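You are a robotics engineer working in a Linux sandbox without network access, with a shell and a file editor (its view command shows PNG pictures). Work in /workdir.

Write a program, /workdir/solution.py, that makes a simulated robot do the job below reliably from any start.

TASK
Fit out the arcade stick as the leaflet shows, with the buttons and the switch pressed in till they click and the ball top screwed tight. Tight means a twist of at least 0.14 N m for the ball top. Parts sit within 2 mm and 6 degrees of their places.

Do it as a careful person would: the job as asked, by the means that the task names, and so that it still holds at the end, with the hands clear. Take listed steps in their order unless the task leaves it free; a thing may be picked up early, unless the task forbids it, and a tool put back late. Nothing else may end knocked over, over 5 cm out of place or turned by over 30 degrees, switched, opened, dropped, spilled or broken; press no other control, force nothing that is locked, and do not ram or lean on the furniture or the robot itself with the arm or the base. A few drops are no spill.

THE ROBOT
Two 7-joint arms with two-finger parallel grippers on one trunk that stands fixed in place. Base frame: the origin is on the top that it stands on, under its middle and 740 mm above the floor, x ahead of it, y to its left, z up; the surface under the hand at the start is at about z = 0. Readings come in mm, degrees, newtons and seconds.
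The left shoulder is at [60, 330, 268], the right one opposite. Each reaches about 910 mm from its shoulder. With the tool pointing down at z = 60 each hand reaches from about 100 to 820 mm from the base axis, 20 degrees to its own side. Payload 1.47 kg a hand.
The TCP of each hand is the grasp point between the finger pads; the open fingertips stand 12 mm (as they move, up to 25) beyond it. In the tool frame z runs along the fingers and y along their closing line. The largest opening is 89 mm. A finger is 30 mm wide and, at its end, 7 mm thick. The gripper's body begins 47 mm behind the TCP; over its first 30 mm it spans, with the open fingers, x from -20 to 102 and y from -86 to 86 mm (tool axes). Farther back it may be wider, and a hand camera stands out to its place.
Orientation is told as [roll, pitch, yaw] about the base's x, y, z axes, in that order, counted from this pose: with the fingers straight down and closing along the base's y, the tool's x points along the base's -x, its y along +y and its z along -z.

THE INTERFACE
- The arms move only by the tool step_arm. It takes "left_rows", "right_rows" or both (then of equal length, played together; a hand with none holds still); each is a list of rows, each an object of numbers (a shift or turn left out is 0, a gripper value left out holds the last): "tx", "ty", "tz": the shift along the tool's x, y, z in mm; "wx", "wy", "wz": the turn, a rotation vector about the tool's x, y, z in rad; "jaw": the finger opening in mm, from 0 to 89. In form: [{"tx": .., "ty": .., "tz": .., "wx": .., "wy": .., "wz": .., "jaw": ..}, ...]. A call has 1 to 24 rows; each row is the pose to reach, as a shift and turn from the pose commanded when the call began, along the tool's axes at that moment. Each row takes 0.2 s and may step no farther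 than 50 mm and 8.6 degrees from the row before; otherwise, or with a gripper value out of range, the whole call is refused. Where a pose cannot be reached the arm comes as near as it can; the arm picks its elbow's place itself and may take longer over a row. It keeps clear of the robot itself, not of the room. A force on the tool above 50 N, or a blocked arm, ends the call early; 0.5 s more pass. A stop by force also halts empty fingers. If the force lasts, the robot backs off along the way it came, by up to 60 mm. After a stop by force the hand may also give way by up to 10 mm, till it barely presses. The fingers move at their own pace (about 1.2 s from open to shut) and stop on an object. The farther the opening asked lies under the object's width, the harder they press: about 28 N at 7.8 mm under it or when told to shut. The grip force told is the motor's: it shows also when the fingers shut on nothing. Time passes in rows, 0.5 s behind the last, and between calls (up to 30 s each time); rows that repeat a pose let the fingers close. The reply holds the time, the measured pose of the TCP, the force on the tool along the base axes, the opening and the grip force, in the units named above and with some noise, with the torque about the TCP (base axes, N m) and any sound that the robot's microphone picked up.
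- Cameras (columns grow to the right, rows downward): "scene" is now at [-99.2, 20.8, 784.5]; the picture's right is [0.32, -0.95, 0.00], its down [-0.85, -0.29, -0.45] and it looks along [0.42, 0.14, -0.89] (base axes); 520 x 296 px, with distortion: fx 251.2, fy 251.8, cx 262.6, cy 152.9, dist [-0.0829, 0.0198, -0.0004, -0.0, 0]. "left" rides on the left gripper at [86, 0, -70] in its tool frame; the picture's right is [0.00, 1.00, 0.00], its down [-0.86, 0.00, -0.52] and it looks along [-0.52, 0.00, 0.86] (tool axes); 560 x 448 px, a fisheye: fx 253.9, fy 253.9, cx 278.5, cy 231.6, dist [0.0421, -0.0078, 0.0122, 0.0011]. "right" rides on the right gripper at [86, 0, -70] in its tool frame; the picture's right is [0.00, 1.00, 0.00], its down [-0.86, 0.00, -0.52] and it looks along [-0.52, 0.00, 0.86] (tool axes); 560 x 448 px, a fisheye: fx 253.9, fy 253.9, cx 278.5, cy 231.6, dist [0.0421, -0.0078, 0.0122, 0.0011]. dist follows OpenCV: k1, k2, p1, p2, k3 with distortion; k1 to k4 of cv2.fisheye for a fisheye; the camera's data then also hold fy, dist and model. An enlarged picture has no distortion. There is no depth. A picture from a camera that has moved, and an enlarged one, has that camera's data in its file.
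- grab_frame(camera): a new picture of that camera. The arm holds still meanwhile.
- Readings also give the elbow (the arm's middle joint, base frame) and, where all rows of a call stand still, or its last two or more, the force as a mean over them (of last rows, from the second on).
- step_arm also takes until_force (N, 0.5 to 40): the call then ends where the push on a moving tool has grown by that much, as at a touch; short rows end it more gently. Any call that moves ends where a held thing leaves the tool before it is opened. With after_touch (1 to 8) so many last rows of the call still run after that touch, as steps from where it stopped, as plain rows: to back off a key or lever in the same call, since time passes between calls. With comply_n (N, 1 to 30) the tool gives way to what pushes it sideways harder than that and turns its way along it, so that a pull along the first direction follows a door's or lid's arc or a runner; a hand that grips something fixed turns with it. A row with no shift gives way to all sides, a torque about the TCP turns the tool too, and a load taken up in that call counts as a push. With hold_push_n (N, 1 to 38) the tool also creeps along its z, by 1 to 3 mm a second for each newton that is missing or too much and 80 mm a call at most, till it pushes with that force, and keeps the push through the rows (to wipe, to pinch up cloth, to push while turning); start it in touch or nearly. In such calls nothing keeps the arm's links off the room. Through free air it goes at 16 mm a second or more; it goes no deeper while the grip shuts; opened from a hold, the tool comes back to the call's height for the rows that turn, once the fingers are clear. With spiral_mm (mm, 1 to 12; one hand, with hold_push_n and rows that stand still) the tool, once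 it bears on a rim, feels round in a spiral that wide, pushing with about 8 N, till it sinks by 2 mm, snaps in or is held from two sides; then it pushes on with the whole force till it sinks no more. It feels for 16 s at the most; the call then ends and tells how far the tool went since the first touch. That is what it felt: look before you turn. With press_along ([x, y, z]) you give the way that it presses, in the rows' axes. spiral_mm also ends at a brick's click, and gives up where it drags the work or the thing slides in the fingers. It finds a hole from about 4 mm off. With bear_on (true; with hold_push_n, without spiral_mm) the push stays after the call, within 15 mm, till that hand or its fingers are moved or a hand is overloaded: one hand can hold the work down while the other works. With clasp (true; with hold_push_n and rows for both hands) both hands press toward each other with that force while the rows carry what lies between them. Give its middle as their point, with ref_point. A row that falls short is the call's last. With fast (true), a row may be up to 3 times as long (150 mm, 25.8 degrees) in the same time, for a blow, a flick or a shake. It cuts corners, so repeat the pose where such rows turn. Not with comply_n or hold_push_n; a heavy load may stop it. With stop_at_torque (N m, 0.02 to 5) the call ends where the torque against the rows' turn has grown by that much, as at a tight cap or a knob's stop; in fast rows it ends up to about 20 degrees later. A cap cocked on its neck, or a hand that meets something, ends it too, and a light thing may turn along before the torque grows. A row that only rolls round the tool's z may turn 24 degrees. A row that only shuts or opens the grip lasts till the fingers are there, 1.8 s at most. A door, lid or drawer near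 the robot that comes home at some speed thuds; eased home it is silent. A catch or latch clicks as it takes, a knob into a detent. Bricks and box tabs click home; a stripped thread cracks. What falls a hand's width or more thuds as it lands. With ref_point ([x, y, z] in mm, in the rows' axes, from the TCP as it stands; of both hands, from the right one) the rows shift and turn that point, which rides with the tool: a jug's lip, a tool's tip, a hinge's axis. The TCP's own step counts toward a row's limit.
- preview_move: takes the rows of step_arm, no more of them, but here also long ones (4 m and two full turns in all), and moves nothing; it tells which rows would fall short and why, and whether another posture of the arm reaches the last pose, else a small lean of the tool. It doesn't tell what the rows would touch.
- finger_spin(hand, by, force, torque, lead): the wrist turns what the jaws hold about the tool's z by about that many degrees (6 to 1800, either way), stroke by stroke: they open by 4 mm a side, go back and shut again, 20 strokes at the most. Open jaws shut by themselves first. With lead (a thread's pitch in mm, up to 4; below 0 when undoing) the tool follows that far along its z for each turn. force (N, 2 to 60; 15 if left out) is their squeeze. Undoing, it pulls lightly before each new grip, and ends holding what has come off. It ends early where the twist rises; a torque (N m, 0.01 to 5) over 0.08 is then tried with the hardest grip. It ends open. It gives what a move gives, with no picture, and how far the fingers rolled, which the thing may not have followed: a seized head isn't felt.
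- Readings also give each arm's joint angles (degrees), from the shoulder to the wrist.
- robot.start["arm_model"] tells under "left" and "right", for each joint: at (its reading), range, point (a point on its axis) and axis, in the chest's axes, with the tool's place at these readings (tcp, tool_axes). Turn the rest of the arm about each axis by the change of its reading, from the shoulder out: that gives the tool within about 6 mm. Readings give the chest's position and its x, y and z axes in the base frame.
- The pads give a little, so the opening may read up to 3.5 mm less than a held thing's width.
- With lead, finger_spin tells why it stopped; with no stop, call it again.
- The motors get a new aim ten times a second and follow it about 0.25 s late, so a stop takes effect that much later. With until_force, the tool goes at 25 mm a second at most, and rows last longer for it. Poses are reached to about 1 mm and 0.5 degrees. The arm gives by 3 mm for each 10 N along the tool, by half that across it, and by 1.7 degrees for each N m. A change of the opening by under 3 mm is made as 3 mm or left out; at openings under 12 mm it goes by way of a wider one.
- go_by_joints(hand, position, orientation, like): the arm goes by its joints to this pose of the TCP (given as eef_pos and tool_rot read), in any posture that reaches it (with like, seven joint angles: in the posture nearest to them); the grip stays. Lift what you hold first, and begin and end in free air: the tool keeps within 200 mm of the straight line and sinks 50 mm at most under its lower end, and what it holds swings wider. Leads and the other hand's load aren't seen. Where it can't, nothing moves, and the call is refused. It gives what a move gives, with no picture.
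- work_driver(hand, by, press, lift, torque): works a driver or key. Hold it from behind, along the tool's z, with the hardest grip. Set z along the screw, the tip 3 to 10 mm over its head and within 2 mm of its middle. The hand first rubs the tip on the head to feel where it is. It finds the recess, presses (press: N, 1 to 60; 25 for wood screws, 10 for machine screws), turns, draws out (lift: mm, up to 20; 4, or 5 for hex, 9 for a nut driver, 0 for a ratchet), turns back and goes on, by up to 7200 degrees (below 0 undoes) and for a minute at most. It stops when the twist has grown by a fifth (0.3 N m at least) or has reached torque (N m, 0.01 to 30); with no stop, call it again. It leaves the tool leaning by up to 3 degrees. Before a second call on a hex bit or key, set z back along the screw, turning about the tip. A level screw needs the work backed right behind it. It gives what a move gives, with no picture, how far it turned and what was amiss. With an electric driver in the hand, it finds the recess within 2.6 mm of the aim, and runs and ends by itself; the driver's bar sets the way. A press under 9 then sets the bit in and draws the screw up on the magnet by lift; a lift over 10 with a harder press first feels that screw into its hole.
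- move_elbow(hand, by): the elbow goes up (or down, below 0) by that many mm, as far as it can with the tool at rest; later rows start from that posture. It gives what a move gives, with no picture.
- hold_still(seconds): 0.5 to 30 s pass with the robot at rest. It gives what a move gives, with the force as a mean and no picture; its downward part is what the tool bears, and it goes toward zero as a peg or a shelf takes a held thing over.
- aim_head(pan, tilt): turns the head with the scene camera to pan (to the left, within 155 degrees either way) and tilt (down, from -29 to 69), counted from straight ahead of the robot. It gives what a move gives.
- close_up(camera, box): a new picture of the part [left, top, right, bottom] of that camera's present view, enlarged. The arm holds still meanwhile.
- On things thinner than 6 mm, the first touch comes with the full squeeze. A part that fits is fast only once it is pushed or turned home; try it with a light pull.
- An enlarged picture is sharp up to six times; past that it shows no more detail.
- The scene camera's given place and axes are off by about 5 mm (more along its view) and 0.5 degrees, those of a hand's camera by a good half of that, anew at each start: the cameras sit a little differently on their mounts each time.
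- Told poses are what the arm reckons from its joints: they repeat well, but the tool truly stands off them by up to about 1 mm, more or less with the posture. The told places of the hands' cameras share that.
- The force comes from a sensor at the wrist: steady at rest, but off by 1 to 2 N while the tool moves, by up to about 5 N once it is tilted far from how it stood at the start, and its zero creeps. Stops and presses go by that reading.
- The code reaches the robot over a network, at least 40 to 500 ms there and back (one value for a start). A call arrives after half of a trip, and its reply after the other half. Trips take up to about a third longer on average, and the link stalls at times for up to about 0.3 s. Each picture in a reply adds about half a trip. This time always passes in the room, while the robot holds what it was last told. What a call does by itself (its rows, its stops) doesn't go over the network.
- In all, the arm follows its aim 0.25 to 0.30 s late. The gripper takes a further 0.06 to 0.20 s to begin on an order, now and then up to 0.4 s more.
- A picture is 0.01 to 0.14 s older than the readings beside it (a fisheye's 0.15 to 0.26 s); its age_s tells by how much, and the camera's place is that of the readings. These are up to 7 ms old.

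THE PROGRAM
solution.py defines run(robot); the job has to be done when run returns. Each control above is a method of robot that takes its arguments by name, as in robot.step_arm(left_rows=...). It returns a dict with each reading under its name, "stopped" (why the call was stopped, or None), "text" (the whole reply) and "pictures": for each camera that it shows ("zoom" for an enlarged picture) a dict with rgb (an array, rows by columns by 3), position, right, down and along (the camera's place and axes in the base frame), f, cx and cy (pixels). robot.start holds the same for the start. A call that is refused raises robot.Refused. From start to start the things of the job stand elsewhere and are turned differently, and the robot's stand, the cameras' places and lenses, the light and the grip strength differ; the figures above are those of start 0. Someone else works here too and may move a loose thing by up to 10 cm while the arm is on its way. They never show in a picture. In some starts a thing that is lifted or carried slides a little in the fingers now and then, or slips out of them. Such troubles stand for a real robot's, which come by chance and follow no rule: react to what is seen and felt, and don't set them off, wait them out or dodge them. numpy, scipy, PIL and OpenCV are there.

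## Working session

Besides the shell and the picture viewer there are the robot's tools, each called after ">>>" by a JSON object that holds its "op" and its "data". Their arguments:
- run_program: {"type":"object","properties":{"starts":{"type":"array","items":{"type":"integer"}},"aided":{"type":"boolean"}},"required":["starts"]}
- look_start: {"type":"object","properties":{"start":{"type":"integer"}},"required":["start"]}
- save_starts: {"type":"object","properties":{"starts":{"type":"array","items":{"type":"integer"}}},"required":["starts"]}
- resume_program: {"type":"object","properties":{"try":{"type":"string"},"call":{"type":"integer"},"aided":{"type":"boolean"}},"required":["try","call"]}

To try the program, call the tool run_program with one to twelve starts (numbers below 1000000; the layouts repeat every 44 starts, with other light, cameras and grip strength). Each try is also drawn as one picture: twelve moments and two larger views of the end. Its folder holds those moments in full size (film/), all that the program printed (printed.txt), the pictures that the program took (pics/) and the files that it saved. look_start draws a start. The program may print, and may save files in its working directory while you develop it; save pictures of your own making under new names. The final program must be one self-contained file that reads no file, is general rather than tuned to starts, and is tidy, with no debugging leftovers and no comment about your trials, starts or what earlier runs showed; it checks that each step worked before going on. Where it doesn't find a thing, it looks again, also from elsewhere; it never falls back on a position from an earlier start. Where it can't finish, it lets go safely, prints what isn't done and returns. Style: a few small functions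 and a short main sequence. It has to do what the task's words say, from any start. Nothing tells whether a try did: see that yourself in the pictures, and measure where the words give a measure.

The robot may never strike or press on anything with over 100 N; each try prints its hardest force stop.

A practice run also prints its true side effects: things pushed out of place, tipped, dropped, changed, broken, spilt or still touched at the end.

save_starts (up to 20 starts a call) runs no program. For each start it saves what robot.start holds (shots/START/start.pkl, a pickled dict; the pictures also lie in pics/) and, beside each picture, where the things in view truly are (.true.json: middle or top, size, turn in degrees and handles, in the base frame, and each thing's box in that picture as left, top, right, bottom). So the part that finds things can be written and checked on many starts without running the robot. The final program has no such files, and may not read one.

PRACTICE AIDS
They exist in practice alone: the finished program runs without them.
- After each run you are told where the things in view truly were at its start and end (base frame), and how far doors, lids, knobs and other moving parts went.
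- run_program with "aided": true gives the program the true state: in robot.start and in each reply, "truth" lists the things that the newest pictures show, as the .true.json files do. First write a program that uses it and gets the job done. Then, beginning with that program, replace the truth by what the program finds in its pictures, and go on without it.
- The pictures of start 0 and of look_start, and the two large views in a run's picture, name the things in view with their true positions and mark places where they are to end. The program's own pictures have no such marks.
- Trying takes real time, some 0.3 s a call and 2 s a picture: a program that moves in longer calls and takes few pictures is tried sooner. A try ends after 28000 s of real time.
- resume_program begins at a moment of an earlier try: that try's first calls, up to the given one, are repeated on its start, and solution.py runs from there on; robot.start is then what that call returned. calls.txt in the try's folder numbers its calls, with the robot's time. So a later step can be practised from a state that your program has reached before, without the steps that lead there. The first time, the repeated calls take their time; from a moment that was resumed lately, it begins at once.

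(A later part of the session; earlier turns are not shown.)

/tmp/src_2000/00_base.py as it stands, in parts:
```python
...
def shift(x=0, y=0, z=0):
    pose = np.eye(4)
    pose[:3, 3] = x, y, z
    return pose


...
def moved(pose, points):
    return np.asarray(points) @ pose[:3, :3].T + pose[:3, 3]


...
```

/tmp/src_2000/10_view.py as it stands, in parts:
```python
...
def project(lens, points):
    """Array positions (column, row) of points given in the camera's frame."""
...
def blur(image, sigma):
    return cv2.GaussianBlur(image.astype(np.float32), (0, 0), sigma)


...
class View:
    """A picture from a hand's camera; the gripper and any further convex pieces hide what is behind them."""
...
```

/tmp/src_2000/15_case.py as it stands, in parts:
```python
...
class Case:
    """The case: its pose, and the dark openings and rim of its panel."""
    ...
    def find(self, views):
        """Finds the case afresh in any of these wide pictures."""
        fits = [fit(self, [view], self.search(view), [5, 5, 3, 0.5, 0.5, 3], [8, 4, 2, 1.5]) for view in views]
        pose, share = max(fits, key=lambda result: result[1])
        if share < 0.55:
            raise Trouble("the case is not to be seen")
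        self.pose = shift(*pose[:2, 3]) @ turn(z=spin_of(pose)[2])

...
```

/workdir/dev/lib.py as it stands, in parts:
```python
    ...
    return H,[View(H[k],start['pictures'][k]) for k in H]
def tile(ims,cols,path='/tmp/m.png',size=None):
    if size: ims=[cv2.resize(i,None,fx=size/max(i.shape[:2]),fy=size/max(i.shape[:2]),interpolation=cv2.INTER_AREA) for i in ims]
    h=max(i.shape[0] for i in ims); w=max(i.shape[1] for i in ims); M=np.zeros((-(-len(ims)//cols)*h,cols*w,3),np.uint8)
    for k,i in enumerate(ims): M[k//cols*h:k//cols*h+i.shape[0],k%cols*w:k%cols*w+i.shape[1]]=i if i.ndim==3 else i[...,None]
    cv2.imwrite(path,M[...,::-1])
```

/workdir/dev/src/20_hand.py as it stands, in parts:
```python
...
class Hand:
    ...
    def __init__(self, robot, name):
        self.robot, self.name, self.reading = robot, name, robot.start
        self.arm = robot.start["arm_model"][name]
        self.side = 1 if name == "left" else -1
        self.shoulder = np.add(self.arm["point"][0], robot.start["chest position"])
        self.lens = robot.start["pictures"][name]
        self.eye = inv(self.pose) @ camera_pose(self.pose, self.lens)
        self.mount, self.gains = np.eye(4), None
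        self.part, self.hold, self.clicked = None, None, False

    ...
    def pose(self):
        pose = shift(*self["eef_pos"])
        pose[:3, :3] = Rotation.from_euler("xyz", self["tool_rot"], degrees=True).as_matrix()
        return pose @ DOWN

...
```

>>> {"op": "run_program", "data": {"starts": [20,21,22,23,24,25]}}

```text
start 20: the program ran to its end; ended at 1461 s after 797 calls; force stops 0; side effects: none; picture: runs/035_start20/film.png
truly, at the start (base frame, mm): shaft sleeve middle [132.0, 42.0, 16.0], turned -72.0 degrees; dust washer middle [324.0, 284.0, 13.0], turned 90.0 degrees; large arcade button middle [289.0, -284.0, 14.0], turned 179.0 degrees; large arcade button middle [479.0, 146.0, 14.0], turned 89.0 degrees; large arcade button middle [204.0, -284.0, 14.0], turned -61.0 degrees; large arcade button middle [482.0, 69.0, 14.0], turned -8.0 degrees; large arcade button middle [365.0, -323.0, 14.0], turned -161.0 degrees; large arcade button middle [434.0, -293.0, 14.0], turned -61.0 degrees; large arcade button middle [359.0, 415.0, 14.0], turned 51.0 degrees; large arcade button middle [129.0, -84.0, 14.0], turned 154.0 degrees; small arcade button middle [402.0, -208.0, 18.0], turned 75.0 degrees; small arcade button middle [176.0, 298.0, 14.0], turned 103.0 degrees; small arcade button middle [344.0, -209.0, 18.0], turned -19.0 degrees; rocker switch middle [500.0, -218.0, 8.0], turned -82.0 degrees; ball top middle [201.0, 208.0, 17.0], turned -118.0 degrees; leaflet middle [622.0, 102.0, 133.0], turned -90.0 degrees
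truly, at the end (base frame, mm): shaft sleeve middle [327.0, 157.0, 68.0], turned 63.0 degrees; dust washer middle [327.0, 156.0, 56.0], turned -168.0 degrees; large arcade button middle [345.0, 67.0, 50.0], turned 167.0 degrees; large arcade button middle [313.0, -50.0, 50.0], turned 145.0 degrees; large arcade button middle [304.0, 67.0, 50.0], turned -19.0 degrees; large arcade button middle [354.0, -50.0, 50.0], turned 170.0 degrees; large arcade button middle [359.0, -11.0, 50.0], turned 139.0 degrees; large arcade button middle [318.0, 28.0, 50.0], turned 10.0 degrees; large arcade button middle [318.0, -11.0, 50.0], turned 23.0 degrees; large arcade button middle [359.0, 28.0, 50.0], turned 82.0 degrees; small arcade button middle [408.0, -31.0, 50.0], turned -26.0 degrees; small arcade button middle [407.0, 7.0, 50.0], turned 124.0 degrees; small arcade button middle [407.0, 45.0, 50.0], turned -1.0 degrees; rocker switch middle [404.0, 181.0, 51.0], turned -90.0 degrees; ball top middle [326.0, 157.0, 101.0], turned 11.0 degrees
the yellow large button: the fingers do not get round it
The stick is fitted out.

start 21: the program ran to its end; ended at 1342 s after 704 calls; force stops 0; side effects: none; picture: runs/035_start21/film.png
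truly, at the start (base frame, mm): shaft sleeve middle [543.0, 290.0, 16.0], turned 30.0 degrees; dust washer middle [324.0, 234.0, 13.0], turned 90.0 degrees; large arcade button middle [156.0, -19.0, 14.0], turned -159.0 degrees; large arcade button middle [116.0, 205.0, 14.0], turned 87.0 degrees; large arcade button middle [564.0, -345.0, 14.0], turned -165.0 degrees; large arcade button middle [87.0, 120.0, 14.0], turned -92.0 degrees; large arcade button middle [382.0, -245.0, 18.0], turned 3.0 degrees; large arcade button middle [315.0, -363.0, 14.0], turned 71.0 degrees; large arcade button middle [175.0, 375.0, 14.0], turned 90.0 degrees; large arcade button middle [551.0, -283.0, 14.0], turned 106.0 degrees; small arcade button middle [262.0, -261.0, 18.0], turned 161.0 degrees; small arcade button middle [313.0, 285.0, 18.0], turned 65.0 degrees; small arcade button middle [172.0, -83.0, 14.0], turned 159.0 degrees; rocker switch middle [385.0, -364.0, 8.0], turned 116.0 degrees; ball top middle [489.0, 288.0, 17.0], turned 126.0 degrees; arcade stick case middle [340.0, 20.0, 46.0], turned -90.0 degrees
truly, at the end (base frame, mm): shaft sleeve middle [327.0, 108.0, 68.0], turned -67.0 degrees; dust washer middle [328.0, 108.0, 56.0], turned 89.0 degrees; large arcade button middle [345.0, 18.0, 50.0], turned -114.0 degrees; large arcade button middle [313.0, -99.0, 50.0], turned -18.0 degrees; large arcade button middle [360.0, -59.0, 50.0], turned 177.0 degrees; large arcade button middle [354.0, -98.0, 50.0], turned 133.0 degrees; large arcade button middle [304.0, 18.0, 50.0], turned 2.0 degrees; large arcade button middle [319.0, -21.0, 50.0], turned 178.0 degrees; large arcade button middle [319.0, -60.0, 50.0], turned 104.0 degrees; large arcade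 button middle [360.0, -20.0, 50.0], turned -163.0 degrees; small arcade button middle [408.0, -79.0, 50.0], turned 180.0 degrees; small arcade button middle [408.0, -41.0, 50.0], turned 99.0 degrees; small arcade button middle [407.0, -3.0, 50.0], turned 86.0 degrees; rocker switch middle [405.0, 133.0, 51.0], turned 90.0 degrees; ball top middle [327.0, 108.0, 101.0], turned 71.0 degrees
the blue large button: the fingers do not get round it
The stick is fitted out.

start 22: the program ran to its end; ended at 1423 s after 768 calls; force stops 0; side effects: none; picture: runs/035_start22/film.png
truly, at the start (base frame, mm): shaft sleeve middle [145.0, 213.0, 16.0], turned -114.0 degrees; dust washer middle [324.0, 234.0, 13.0], turned 90.0 degrees; large arcade button middle [434.0, -347.0, 14.0], turned -104.0 degrees; large arcade button middle [489.0, 104.0, 14.0], turned -141.0 degrees; large arcade button middle [479.0, -49.0, 14.0], turned -48.0 degrees; large arcade button middle [496.0, 282.0, 14.0], turned 58.0 degrees; large arcade button middle [517.0, -208.0, 14.0], turned -64.0 degrees; large arcade button middle [426.0, -206.0, 18.0], turned -170.0 degrees; large arcade button middle [188.0, 322.0, 14.0], turned 60.0 degrees; large arcade button middle [271.0, -340.0, 14.0], turned 160.0 degrees; small arcade button middle [136.0, 8.0, 14.0], turned 80.0 degrees; small arcade button middle [429.0, 235.0, 18.0], turned -115.0 degrees; small arcade button middle [369.0, -307.0, 14.0], turned -171.0 degrees; rocker switch middle [474.0, -120.0, 8.0], turned -155.0 degrees; ball top middle [196.0, 389.0, 17.0], turned -147.0 degrees; arcade stick case middle [340.0, 20.0, 46.0], turned -90.0 degrees
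truly, at the end (base frame, mm): shaft sleeve middle [326.0, 110.0, 68.0], turned -117.0 degrees; dust washer middle [326.0, 109.0, 56.0], turned 88.0 degrees; large arcade button middle [344.0, 20.0, 50.0], turned -100.0 degrees; large arcade button middle [358.0, -19.0, 50.0], turned 86.0 degrees; large arcade button middle [303.0, 20.0, 50.0], turned -34.0 degrees; large arcade button middle [352.0, -97.0, 50.0], turned 58.0 degrees; large arcade button middle [358.0, -58.0, 50.0], turned -77.0 degrees; large arcade button middle [317.0, -19.0, 50.0], turned 158.0 degrees; large arcade button middle [317.0, -58.0, 50.0], turned 27.0 degrees; large arcade button middle [311.0, -97.0, 50.0], turned 160.0 degrees; small arcade button middle [406.0, -2.0, 50.0], turned 139.0 degrees; small arcade button middle [406.0, -40.0, 50.0], turned -174.0 degrees; small arcade button middle [406.0, -78.0, 50.0], turned 100.0 degrees; rocker switch middle [404.0, 134.0, 51.0], turned 90.0 degrees; ball top middle [326.0, 110.0, 101.0], turned 162.0 degrees
the purple switch: it is not in the fingers
the blue large button: the hand does not get there
The stick is fitted out.

start 23: the program ran to its end; ended at 1376 s after 706 calls; force stops 0; side effects: none; picture: runs/035_start23/film.png
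truly, at the start (base frame, mm): shaft sleeve middle [171.0, 245.0, 16.0], turned -111.0 degrees; dust washer middle [331.0, 228.0, 13.0], turned 88.0 degrees; large arcade button middle [121.0, -185.0, 14.0], turned 50.0 degrees; large arcade button middle [583.0, 319.0, 14.0], turned -141.0 degrees; large arcade button middle [475.0, 90.0, 14.0], turned 74.0 degrees; large arcade button middle [287.0, 361.0, 14.0], turned -130.0 degrees; large arcade button middle [251.0, -355.0, 14.0], turned -61.0 degrees; large arcade button middle [366.0, -405.0, 14.0], turned 100.0 degrees; large arcade button middle [446.0, 229.0, 18.0], turned 82.0 degrees; large arcade button middle [589.0, -270.0, 14.0], turned 151.0 degrees; small arcade button middle [530.0, -233.0, 14.0], turned -169.0 degrees; small arcade button middle [525.0, 287.0, 14.0], turned -45.0 degrees; small arcade button middle [450.0, -350.0, 14.0], turned 108.0 degrees; rocker switch middle [498.0, -325.0, 8.0], turned 152.0 degrees; ball top middle [185.0, 10.0, 17.0], turned -58.0 degrees; arcade stick case middle [340.0, 20.0, 46.0], turned -90.0 degrees
truly, at the end (base frame, mm): shaft sleeve middle [327.0, 109.0, 68.0], turned -140.0 degrees; dust washer middle [327.0, 109.0, 56.0], turned 72.0 degrees; large arcade button middle [344.0, 19.0, 50.0], turned 63.0 degrees; large arcade button middle [311.0, -98.0, 50.0], turned 84.0 degrees; large arcade button middle [358.0, -59.0, 50.0], turned -119.0 degrees; large arcade button middle [352.0, -98.0, 50.0], turned 125.0 degrees; large arcade button middle [303.0, 19.0, 50.0], turned -50.0 degrees; large arcade button middle [317.0, -20.0, 50.0], turned -152.0 degrees; large arcade button middle [317.0, -59.0, 50.0], turned -20.0 degrees; large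 arcade button middle [358.0, -20.0, 50.0], turned 163.0 degrees; small arcade button middle [406.0, -3.0, 50.0], turned -48.0 degrees; small arcade button middle [406.0, -41.0, 50.0], turned -89.0 degrees; small arcade button middle [406.0, -79.0, 50.0], turned 124.0 degrees; rocker switch middle [404.0, 133.0, 51.0], turned 90.0 degrees; ball top middle [326.0, 109.0, 101.0], turned 25.0 degrees
the red large button: it is not as it first seemed
The stick is fitted out.

start 24: the program ran to its end; ended at 1330 s after 688 calls; force stops 0; side effects: none; picture: runs/035_start24/film.png
truly, at the start (base frame, mm): shaft sleeve middle [259.0, 360.0, 10.0], turned -85.0 degrees; dust washer middle [324.0, 334.0, 13.0], turned 90.0 degrees; large arcade button middle [419.0, -247.0, 14.0], turned 125.0 degrees; large arcade button middle [156.0, 461.0, 14.0], turned -10.0 degrees; large arcade button middle [287.0, -156.0, 18.0], turned 77.0 degrees; large arcade button middle [297.0, 465.0, 14.0], turned -142.0 degrees; large arcade button middle [303.0, -261.0, 14.0], turned 72.0 degrees; large arcade button middle [384.0, -107.0, 18.0], turned -140.0 degrees; large arcade button middle [481.0, 232.0, 14.0], turned 7.0 degrees; large arcade button middle [149.0, -191.0, 14.0], turned 115.0 degrees; small arcade button middle [163.0, -16.0, 14.0], turned 153.0 degrees; small arcade button middle [393.0, 459.0, 14.0], turned 171.0 degrees; small arcade button middle [186.0, 205.0, 14.0], turned 84.0 degrees; rocker switch middle [539.0, -158.0, 8.0], turned 0.0 degrees; ball top middle [77.0, 205.0, 17.0], turned 151.0 degrees; arcade stick case middle [340.0, 120.0, 46.0], turned -90.0 degrees
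truly, at the end (base frame, mm): shaft sleeve middle [327.0, 208.0, 68.0], turned -126.0 degrees; dust washer middle [327.0, 208.0, 56.0], turned 135.0 degrees; large arcade button middle [316.0, 40.0, 50.0], turned 33.0 degrees; large arcade button middle [309.0, 1.0, 50.0], turned -174.0 degrees; large arcade button middle [302.0, 118.0, 50.0], turned 137.0 degrees; large arcade button middle [350.0, 1.0, 50.0], turned 116.0 degrees; large arcade button middle [357.0, 40.0, 50.0], turned 41.0 degrees; large arcade button middle [316.0, 79.0, 50.0], turned -141.0 degrees; large arcade button middle [343.0, 118.0, 50.0], turned 67.0 degrees; large arcade button middle [357.0, 79.0, 50.0], turned 147.0 degrees; small arcade button middle [405.0, 20.0, 50.0], turned -166.0 degrees; small arcade button middle [405.0, 58.0, 50.0], turned 125.0 degrees; small arcade button middle [405.0, 96.0, 50.0], turned 26.0 degrees; rocker switch middle [404.0, 232.0, 51.0], turned 89.0 degrees; ball top middle [326.0, 208.0, 101.0], turned -36.0 degrees
The stick is fitted out.

start 25: the program ran to its end; ended at 1658 s after 880 calls; force stops 0; side effects: none; picture: runs/035_start25/film.png
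truly, at the start (base frame, mm): dust washer middle [329.0, 127.0, 13.0], turned 92.0 degrees; large arcade button middle [138.0, -242.0, 14.0], turned -130.0 degrees; large arcade button middle [194.0, -60.0, 14.0], turned -56.0 degrees; large arcade button middle [473.0, -108.0, 14.0], turned 66.0 degrees; large arcade button middle [525.0, 306.0, 14.0], turned -129.0 degrees; large arcade button middle [176.0, -305.0, 14.0], turned 171.0 degrees; large arcade button middle [203.0, -421.0, 14.0], turned 82.0 degrees; large arcade button middle [161.0, 15.0, 14.0], turned 176.0 degrees; large arcade button middle [320.0, -461.0, 14.0], turned 148.0 degrees; small arcade button middle [445.0, -457.0, 14.0], turned 118.0 degrees; small arcade button middle [84.0, 198.0, 14.0], turned -38.0 degrees; small arcade button middle [280.0, -320.0, 18.0], turned -117.0 degrees; rocker switch middle [590.0, -333.0, 8.0], turned 150.0 degrees; ball top middle [524.0, 205.0, 17.0], turned 88.0 degrees; leaflet middle [621.0, -43.0, 133.0], turned -89.0 degrees; kitting tray middle [352.0, -325.0, 4.0], turned -90.0 degrees
truly, at the end (base frame, mm): shaft sleeve middle [326.0, 7.0, 68.0], turned -142.0 degrees; dust washer middle [327.0, 8.0, 56.0], turned 109.0 degrees; large arcade button middle [319.0, -161.0, 50.0], turned 83.0 degrees; large arcade button middle [359.0, -121.0, 50.0], turned -43.0 degrees; large arcade button middle [360.0, -160.0, 50.0], turned -174.0 degrees; large arcade button middle [354.0, -199.0, 50.0], turned 161.0 degrees; large arcade button middle [304.0, -83.0, 50.0], turned 126.0 degrees; large arcade button middle [318.0, -122.0, 50.0], turned 83.0 degrees; large arcade button middle [345.0, -83.0, 50.0], turned -139.0 degrees; large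 arcade button middle [313.0, -200.0, 50.0], turned 41.0 degrees; small arcade button middle [407.0, -104.0, 50.0], turned -168.0 degrees; small arcade button middle [407.0, -142.0, 50.0], turned -4.0 degrees; small arcade button middle [408.0, -180.0, 50.0], turned -83.0 degrees; rocker switch middle [404.0, 32.0, 51.0], turned -89.0 degrees; ball top middle [326.0, 7.0, 101.0], turned 42.0 degrees
the purple switch: it is not in the fingers
The stick is fitted out.
```

```bash
cd /workdir && ls runs/035_start20 runs/035_start20/film && ls runs/035_start20/pics | wc -l && ls runs/035_start20/pics | head -8 && grep -n -i "finger_spin" runs/035_start2*/calls.txt | cut -c1-400
```

```text
runs/035_start20:
calls.txt
film
film.png
pics
printed.txt
solution.py

runs/035_start20/film:
00_0s.png
01_52s.png
02_88s.png
03_152s.png
04_223s.png
05_347s.png
06_484s.png
07_704s.png
08_829s.png
09_1022s.png
10_1194s.png
11_1461s.png
214
000_left.json
000_left.png
000_right.json
000_right.png
000_scene.json
000_scene.png
009_right.json
009_right.png
runs/035_start20/calls.txt:744:744 1341.0 s finger_spin
runs/035_start20/calls.txt:745:745 1402.7 s finger_spin
runs/035_start20/calls.txt:746:746 1450.4 s finger_spin
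runs/035_start21/calls.txt:680:680 1239.8 s finger_spin
runs/035_start21/calls.txt:681:681 1304.8 s finger_spin
runs/035_start21/calls.txt:682:682 1330.2 s finger_spin
runs/035_start22/calls.txt:737:737 1321.3 s finger_spin
runs/035_start22/calls.txt:738:738 1388.1 s finger_spin
runs/035_start22/calls.txt:739:739 1412.8 s finger_spin
runs/035_start23/calls.txt:689:689 1274.9 s finger_spin
runs/035_start23/calls.txt:690:690 1341.1 s finger_spin
runs/035_start23/calls.txt:691:691 1366.1 s finger_spin
runs/035_start24/calls.txt:662:662 1225.8 s finger_spin
runs/035_start24/calls.txt:663:663 1290.3 s finger_spin
runs/035_start24/calls.txt:664:664 1316.2 s finger_spin
runs/035_start25/calls.txt:799:799 1554.4 s finger_spin
runs/035_start25/calls.txt:800:800 1619.8 s finger_spin
runs/035_start25/calls.txt:801:801 1645.5 s finger_spin
```

View /workdir/runs/035_start20/film.png

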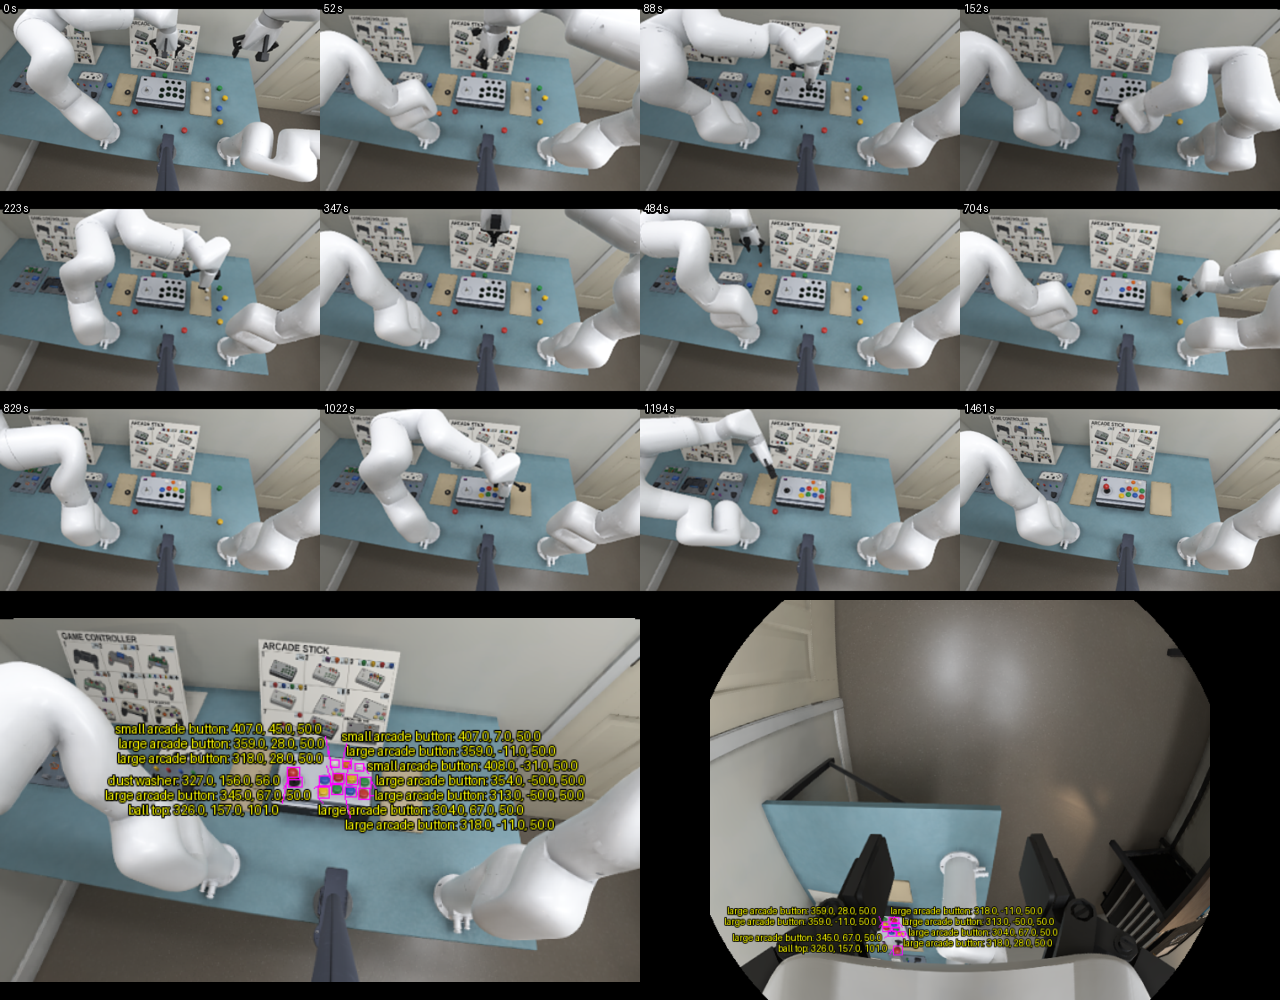

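```bash
cd /workdir && cat runs/035_start20/pics/009_right.json; tail -25 runs/035_start20/calls.txt | head -3; cat > dev/t_end.py <<'EOF'
# t_end.py RUN...: each try's leaflet (best wide picture) and its panel (last wide picture, before the ball), rectified
import sys, glob, json, re, numpy as np, cv2
sys.path.insert(0, '/workdir'); import solution as S
from PIL import Image
def load(j):
    p = json.load(open(j)); p['rgb'] = np.array(Image.open(j[:-4]+'png').convert('RGB'))
    T = S.shift(*p['position']); T[:3,:3] = np.transpose([p[k] for k in ('right','down','along')]); return p, T
def warp(p, T, P): return cv2.remap(p['rgb'], S.project(p, S.moved(np.linalg.inv(T), P)).astype(np.float32), None, cv2.INTER_CUBIC)
rows = []
for run in sorted(sum((glob.glob('/workdir/runs/'+a) for a in sys.argv[1:]), [])):
    js = [j for j in sorted(glob.glob(run+'/pics/*.json'), key=lambda s: int(re.findall(r'/(\d+)_[a-z]+\.json', s)[0])) if json.load(open(j)).get('model') == 'fisheye']
    p, T = load(js[-1]); c = T[:3,3]+T[:3,2]*(55-T[2,3])/T[2,2]
    class H: mount = np.eye(4)
    v = S.View.__new__(S.View); v.hand, v.picture, v.told, v.rgb, v.hiding = H, p, T, S.blur(p['rgb'], .7), []
    for j in js[2:12]:
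        try:
            q, U = load(j); w = S.View.__new__(S.View); w.hand, w.picture, w.told, w.rgb, w.hiding = H, q, U, S.blur(q['rgb'], .7), []
            case = S.Case(); case.find([w]); break
        except S.Trouble: pass
    x, y = np.mgrid[100:-100:-0.8, 150:-150:-0.8]
    best = None
    for j in js[-4:]:
        q, U = load(j); im = warp(q, U, S.moved(case.pose, np.dstack([x, y, 0*x+58]))); s = (im.mean(2) > 60).mean()
        if best is None or s > best[0]: best = s, im
    film = np.array(Image.open(sorted(glob.glob(run+'/film/*.png'))[-1]).convert('RGB'))
    im = best[1].copy(); cv2.putText(im, run[-7:], (4, 16), 0, .55, (255, 255, 0), 2)
    rows.append((im, film))
n = len(rows); k = 3
Image.fromarray(np.vstack([np.hstack([r[0] for r in rows[i:i+k]]+[0*rows[0][0]]*(k-len(rows[i:i+k]))) for i in range(0, n, k)])).save('/tmp/m.png'); print(rows[0][1].shape)
EOF
python dev/t_end.py '035_*'
```

```text
{"position": [403.8, -672.8, 411.0], "right": [-0.7077, -0.7066, -0.0], "down": [-0.6051, 0.606, 0.5164], "along": [-0.3649, 0.3654, -0.8564], "f": 253.9, "cx": 278.5, "cy": 231.6, "fy": 253.9, "dist": [0.0421, -0.0078, 0.0122, 0.0011], "model": "fisheye", "age_s": 0.216}730 1240.4 s hold_still
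731 1240.5 s close_up
732 1241.6 s step_arm
(400, 640, 3)
```

View /tmp/m.png

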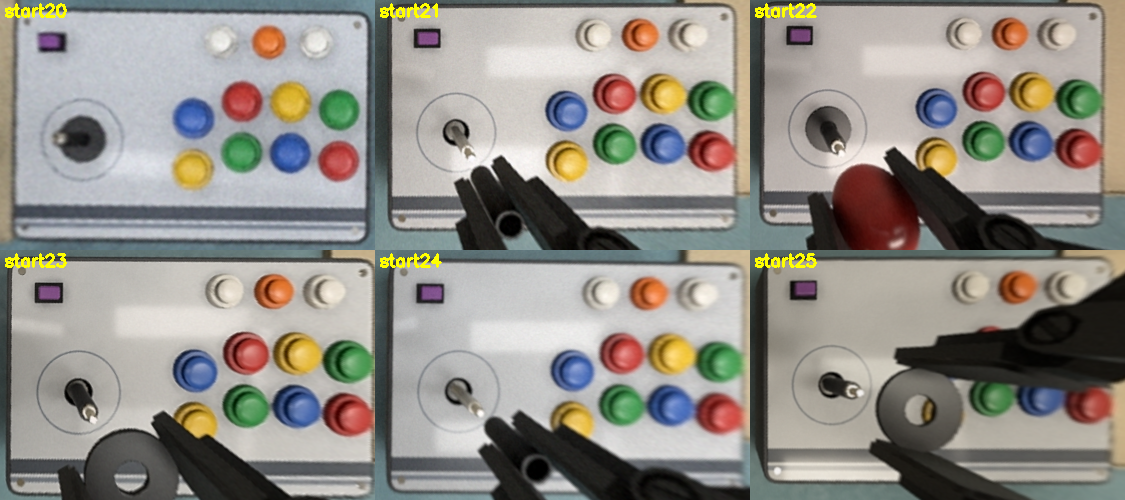

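```bash
cd /workdir && python - <<'EOF'
import glob, numpy as np, cv2
from PIL import Image
ims=[]
for run in sorted(glob.glob('runs/035_*')):
    f=np.array(Image.open(sorted(glob.glob(run+'/film/*.png'))[-1]).convert('RGB'))
    ims.append(f)
Image.fromarray(np.vstack([np.hstack(ims[i:i+2]) for i in (0,2,4)])).save('/tmp/m.png')
EOF
```

```text
(no output)
```

View /tmp/m.png

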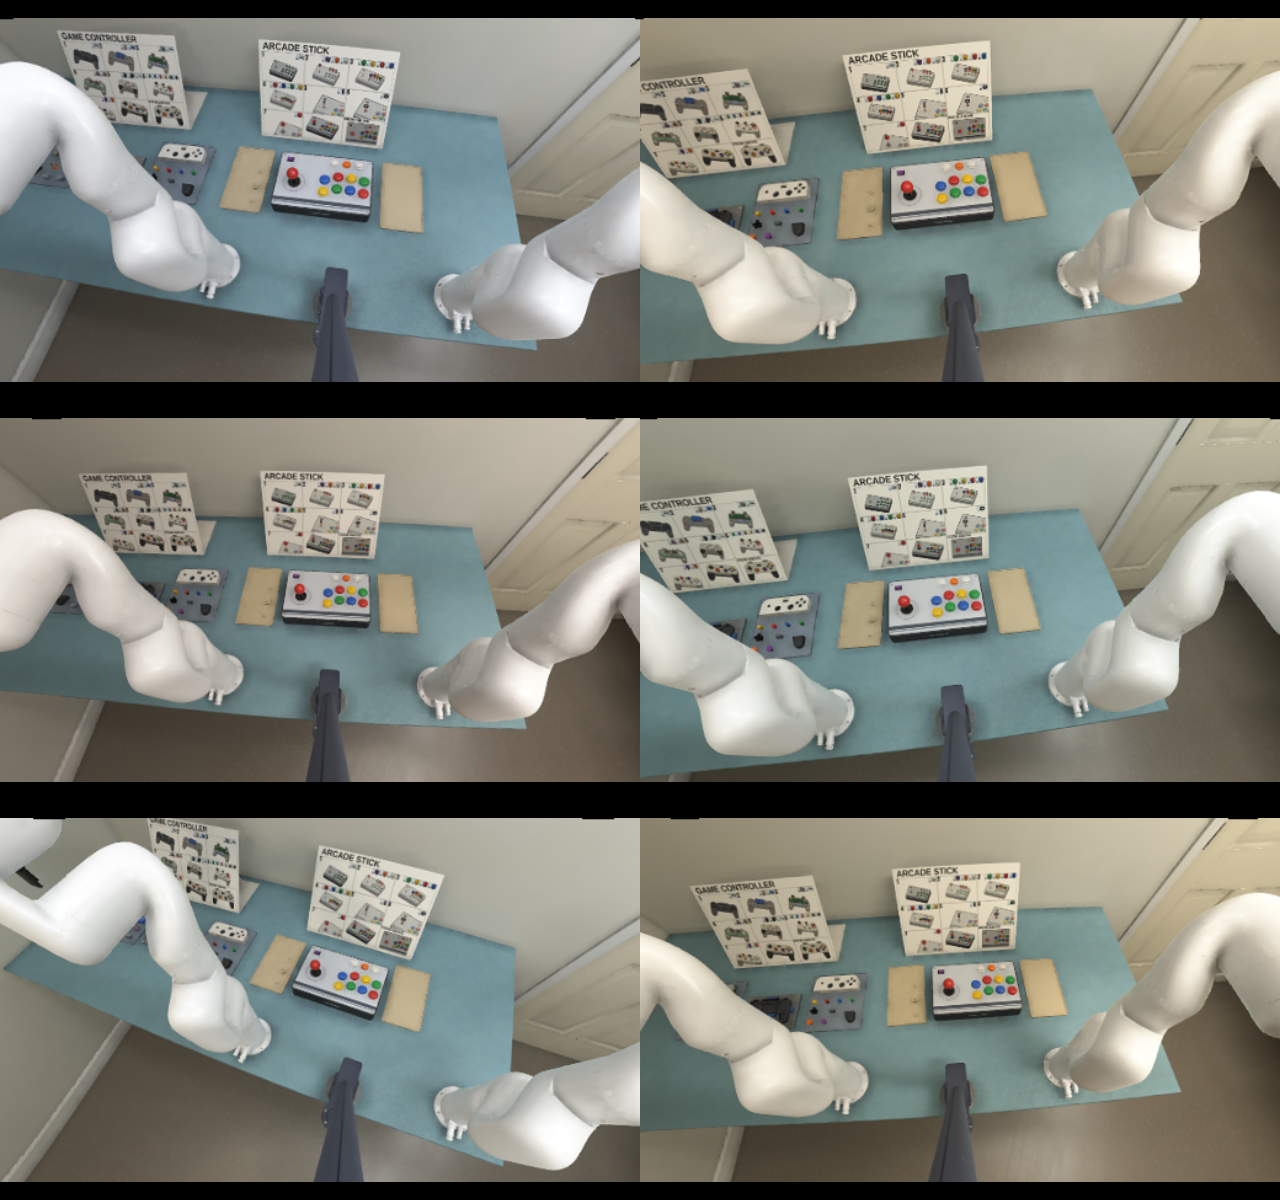

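```bash
cd /workdir && cat > dev/t_leaf.py <<'EOF'
# t_leaf.py RUN...: each try's leaflet, rectified from the nearest wide picture
import sys, glob, json, re, numpy as np, cv2
sys.path.insert(0, '/workdir'); import solution as S
from PIL import Image
def load(j):
    p = json.load(open(j)); p['rgb'] = np.array(Image.open(j[:-4]+'png').convert('RGB'))
    T = S.shift(*p['position']); T[:3,:3] = np.transpose([p[k] for k in ('right','down','along')]); return p, T
ims = []
for run in sorted(sum((glob.glob('/workdir/runs/'+a) for a in sys.argv[1:]), [])):
    js = [j for j in sorted(glob.glob(run+'/pics/*.json'), key=lambda s: int(re.findall(r'/(\d+)_[a-z]+\.json', s)[0])) if json.load(open(j)).get('model') == 'fisheye']
    class H: mount = np.eye(4)
    for j in js[2:12]:
        try:
            q, U = load(j); w = S.View.__new__(S.View); w.hand, w.picture, w.told, w.rgb, w.hiding = H, q, U, S.blur(q['rgb'], .7), []
            case = S.Case(); case.find([w]); break
        except S.Trouble: pass
    s, y = np.mgrid[200:-20:-0.85, 210:-170:-0.85]
    P = case.pose[:3,3]+np.dstack([237+0.34*s, y+10, 0.94*s]); best = None
    for j in js:
        q, U = load(j); px = S.project(q, S.moved(np.linalg.inv(U), P))
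        im = cv2.remap(q['rgb'], px.astype(np.float32), None, cv2.INTER_CUBIC)
        sc = (im.mean(2) > 70).mean()**3 * np.linalg.norm(np.diff(px, axis=0), axis=2).mean()**.5 * (np.linalg.norm(px-[278,231], axis=2) < 270).mean()**3
        if best is None or sc > best[0]: best = sc, im
    im = best[1].copy(); cv2.putText(im, run[-7:], (4, 16), 0, .55, (255, 255, 0), 2); ims.append(im)
k = 3; ims += [0*ims[0]]*(-len(ims) % k)
Image.fromarray(np.vstack([np.hstack(ims[i:i+k]) for i in range(0, len(ims), k)])).save('/tmp/m.png')
EOF
python dev/t_leaf.py '035_*'
```

```text
(no output)
```

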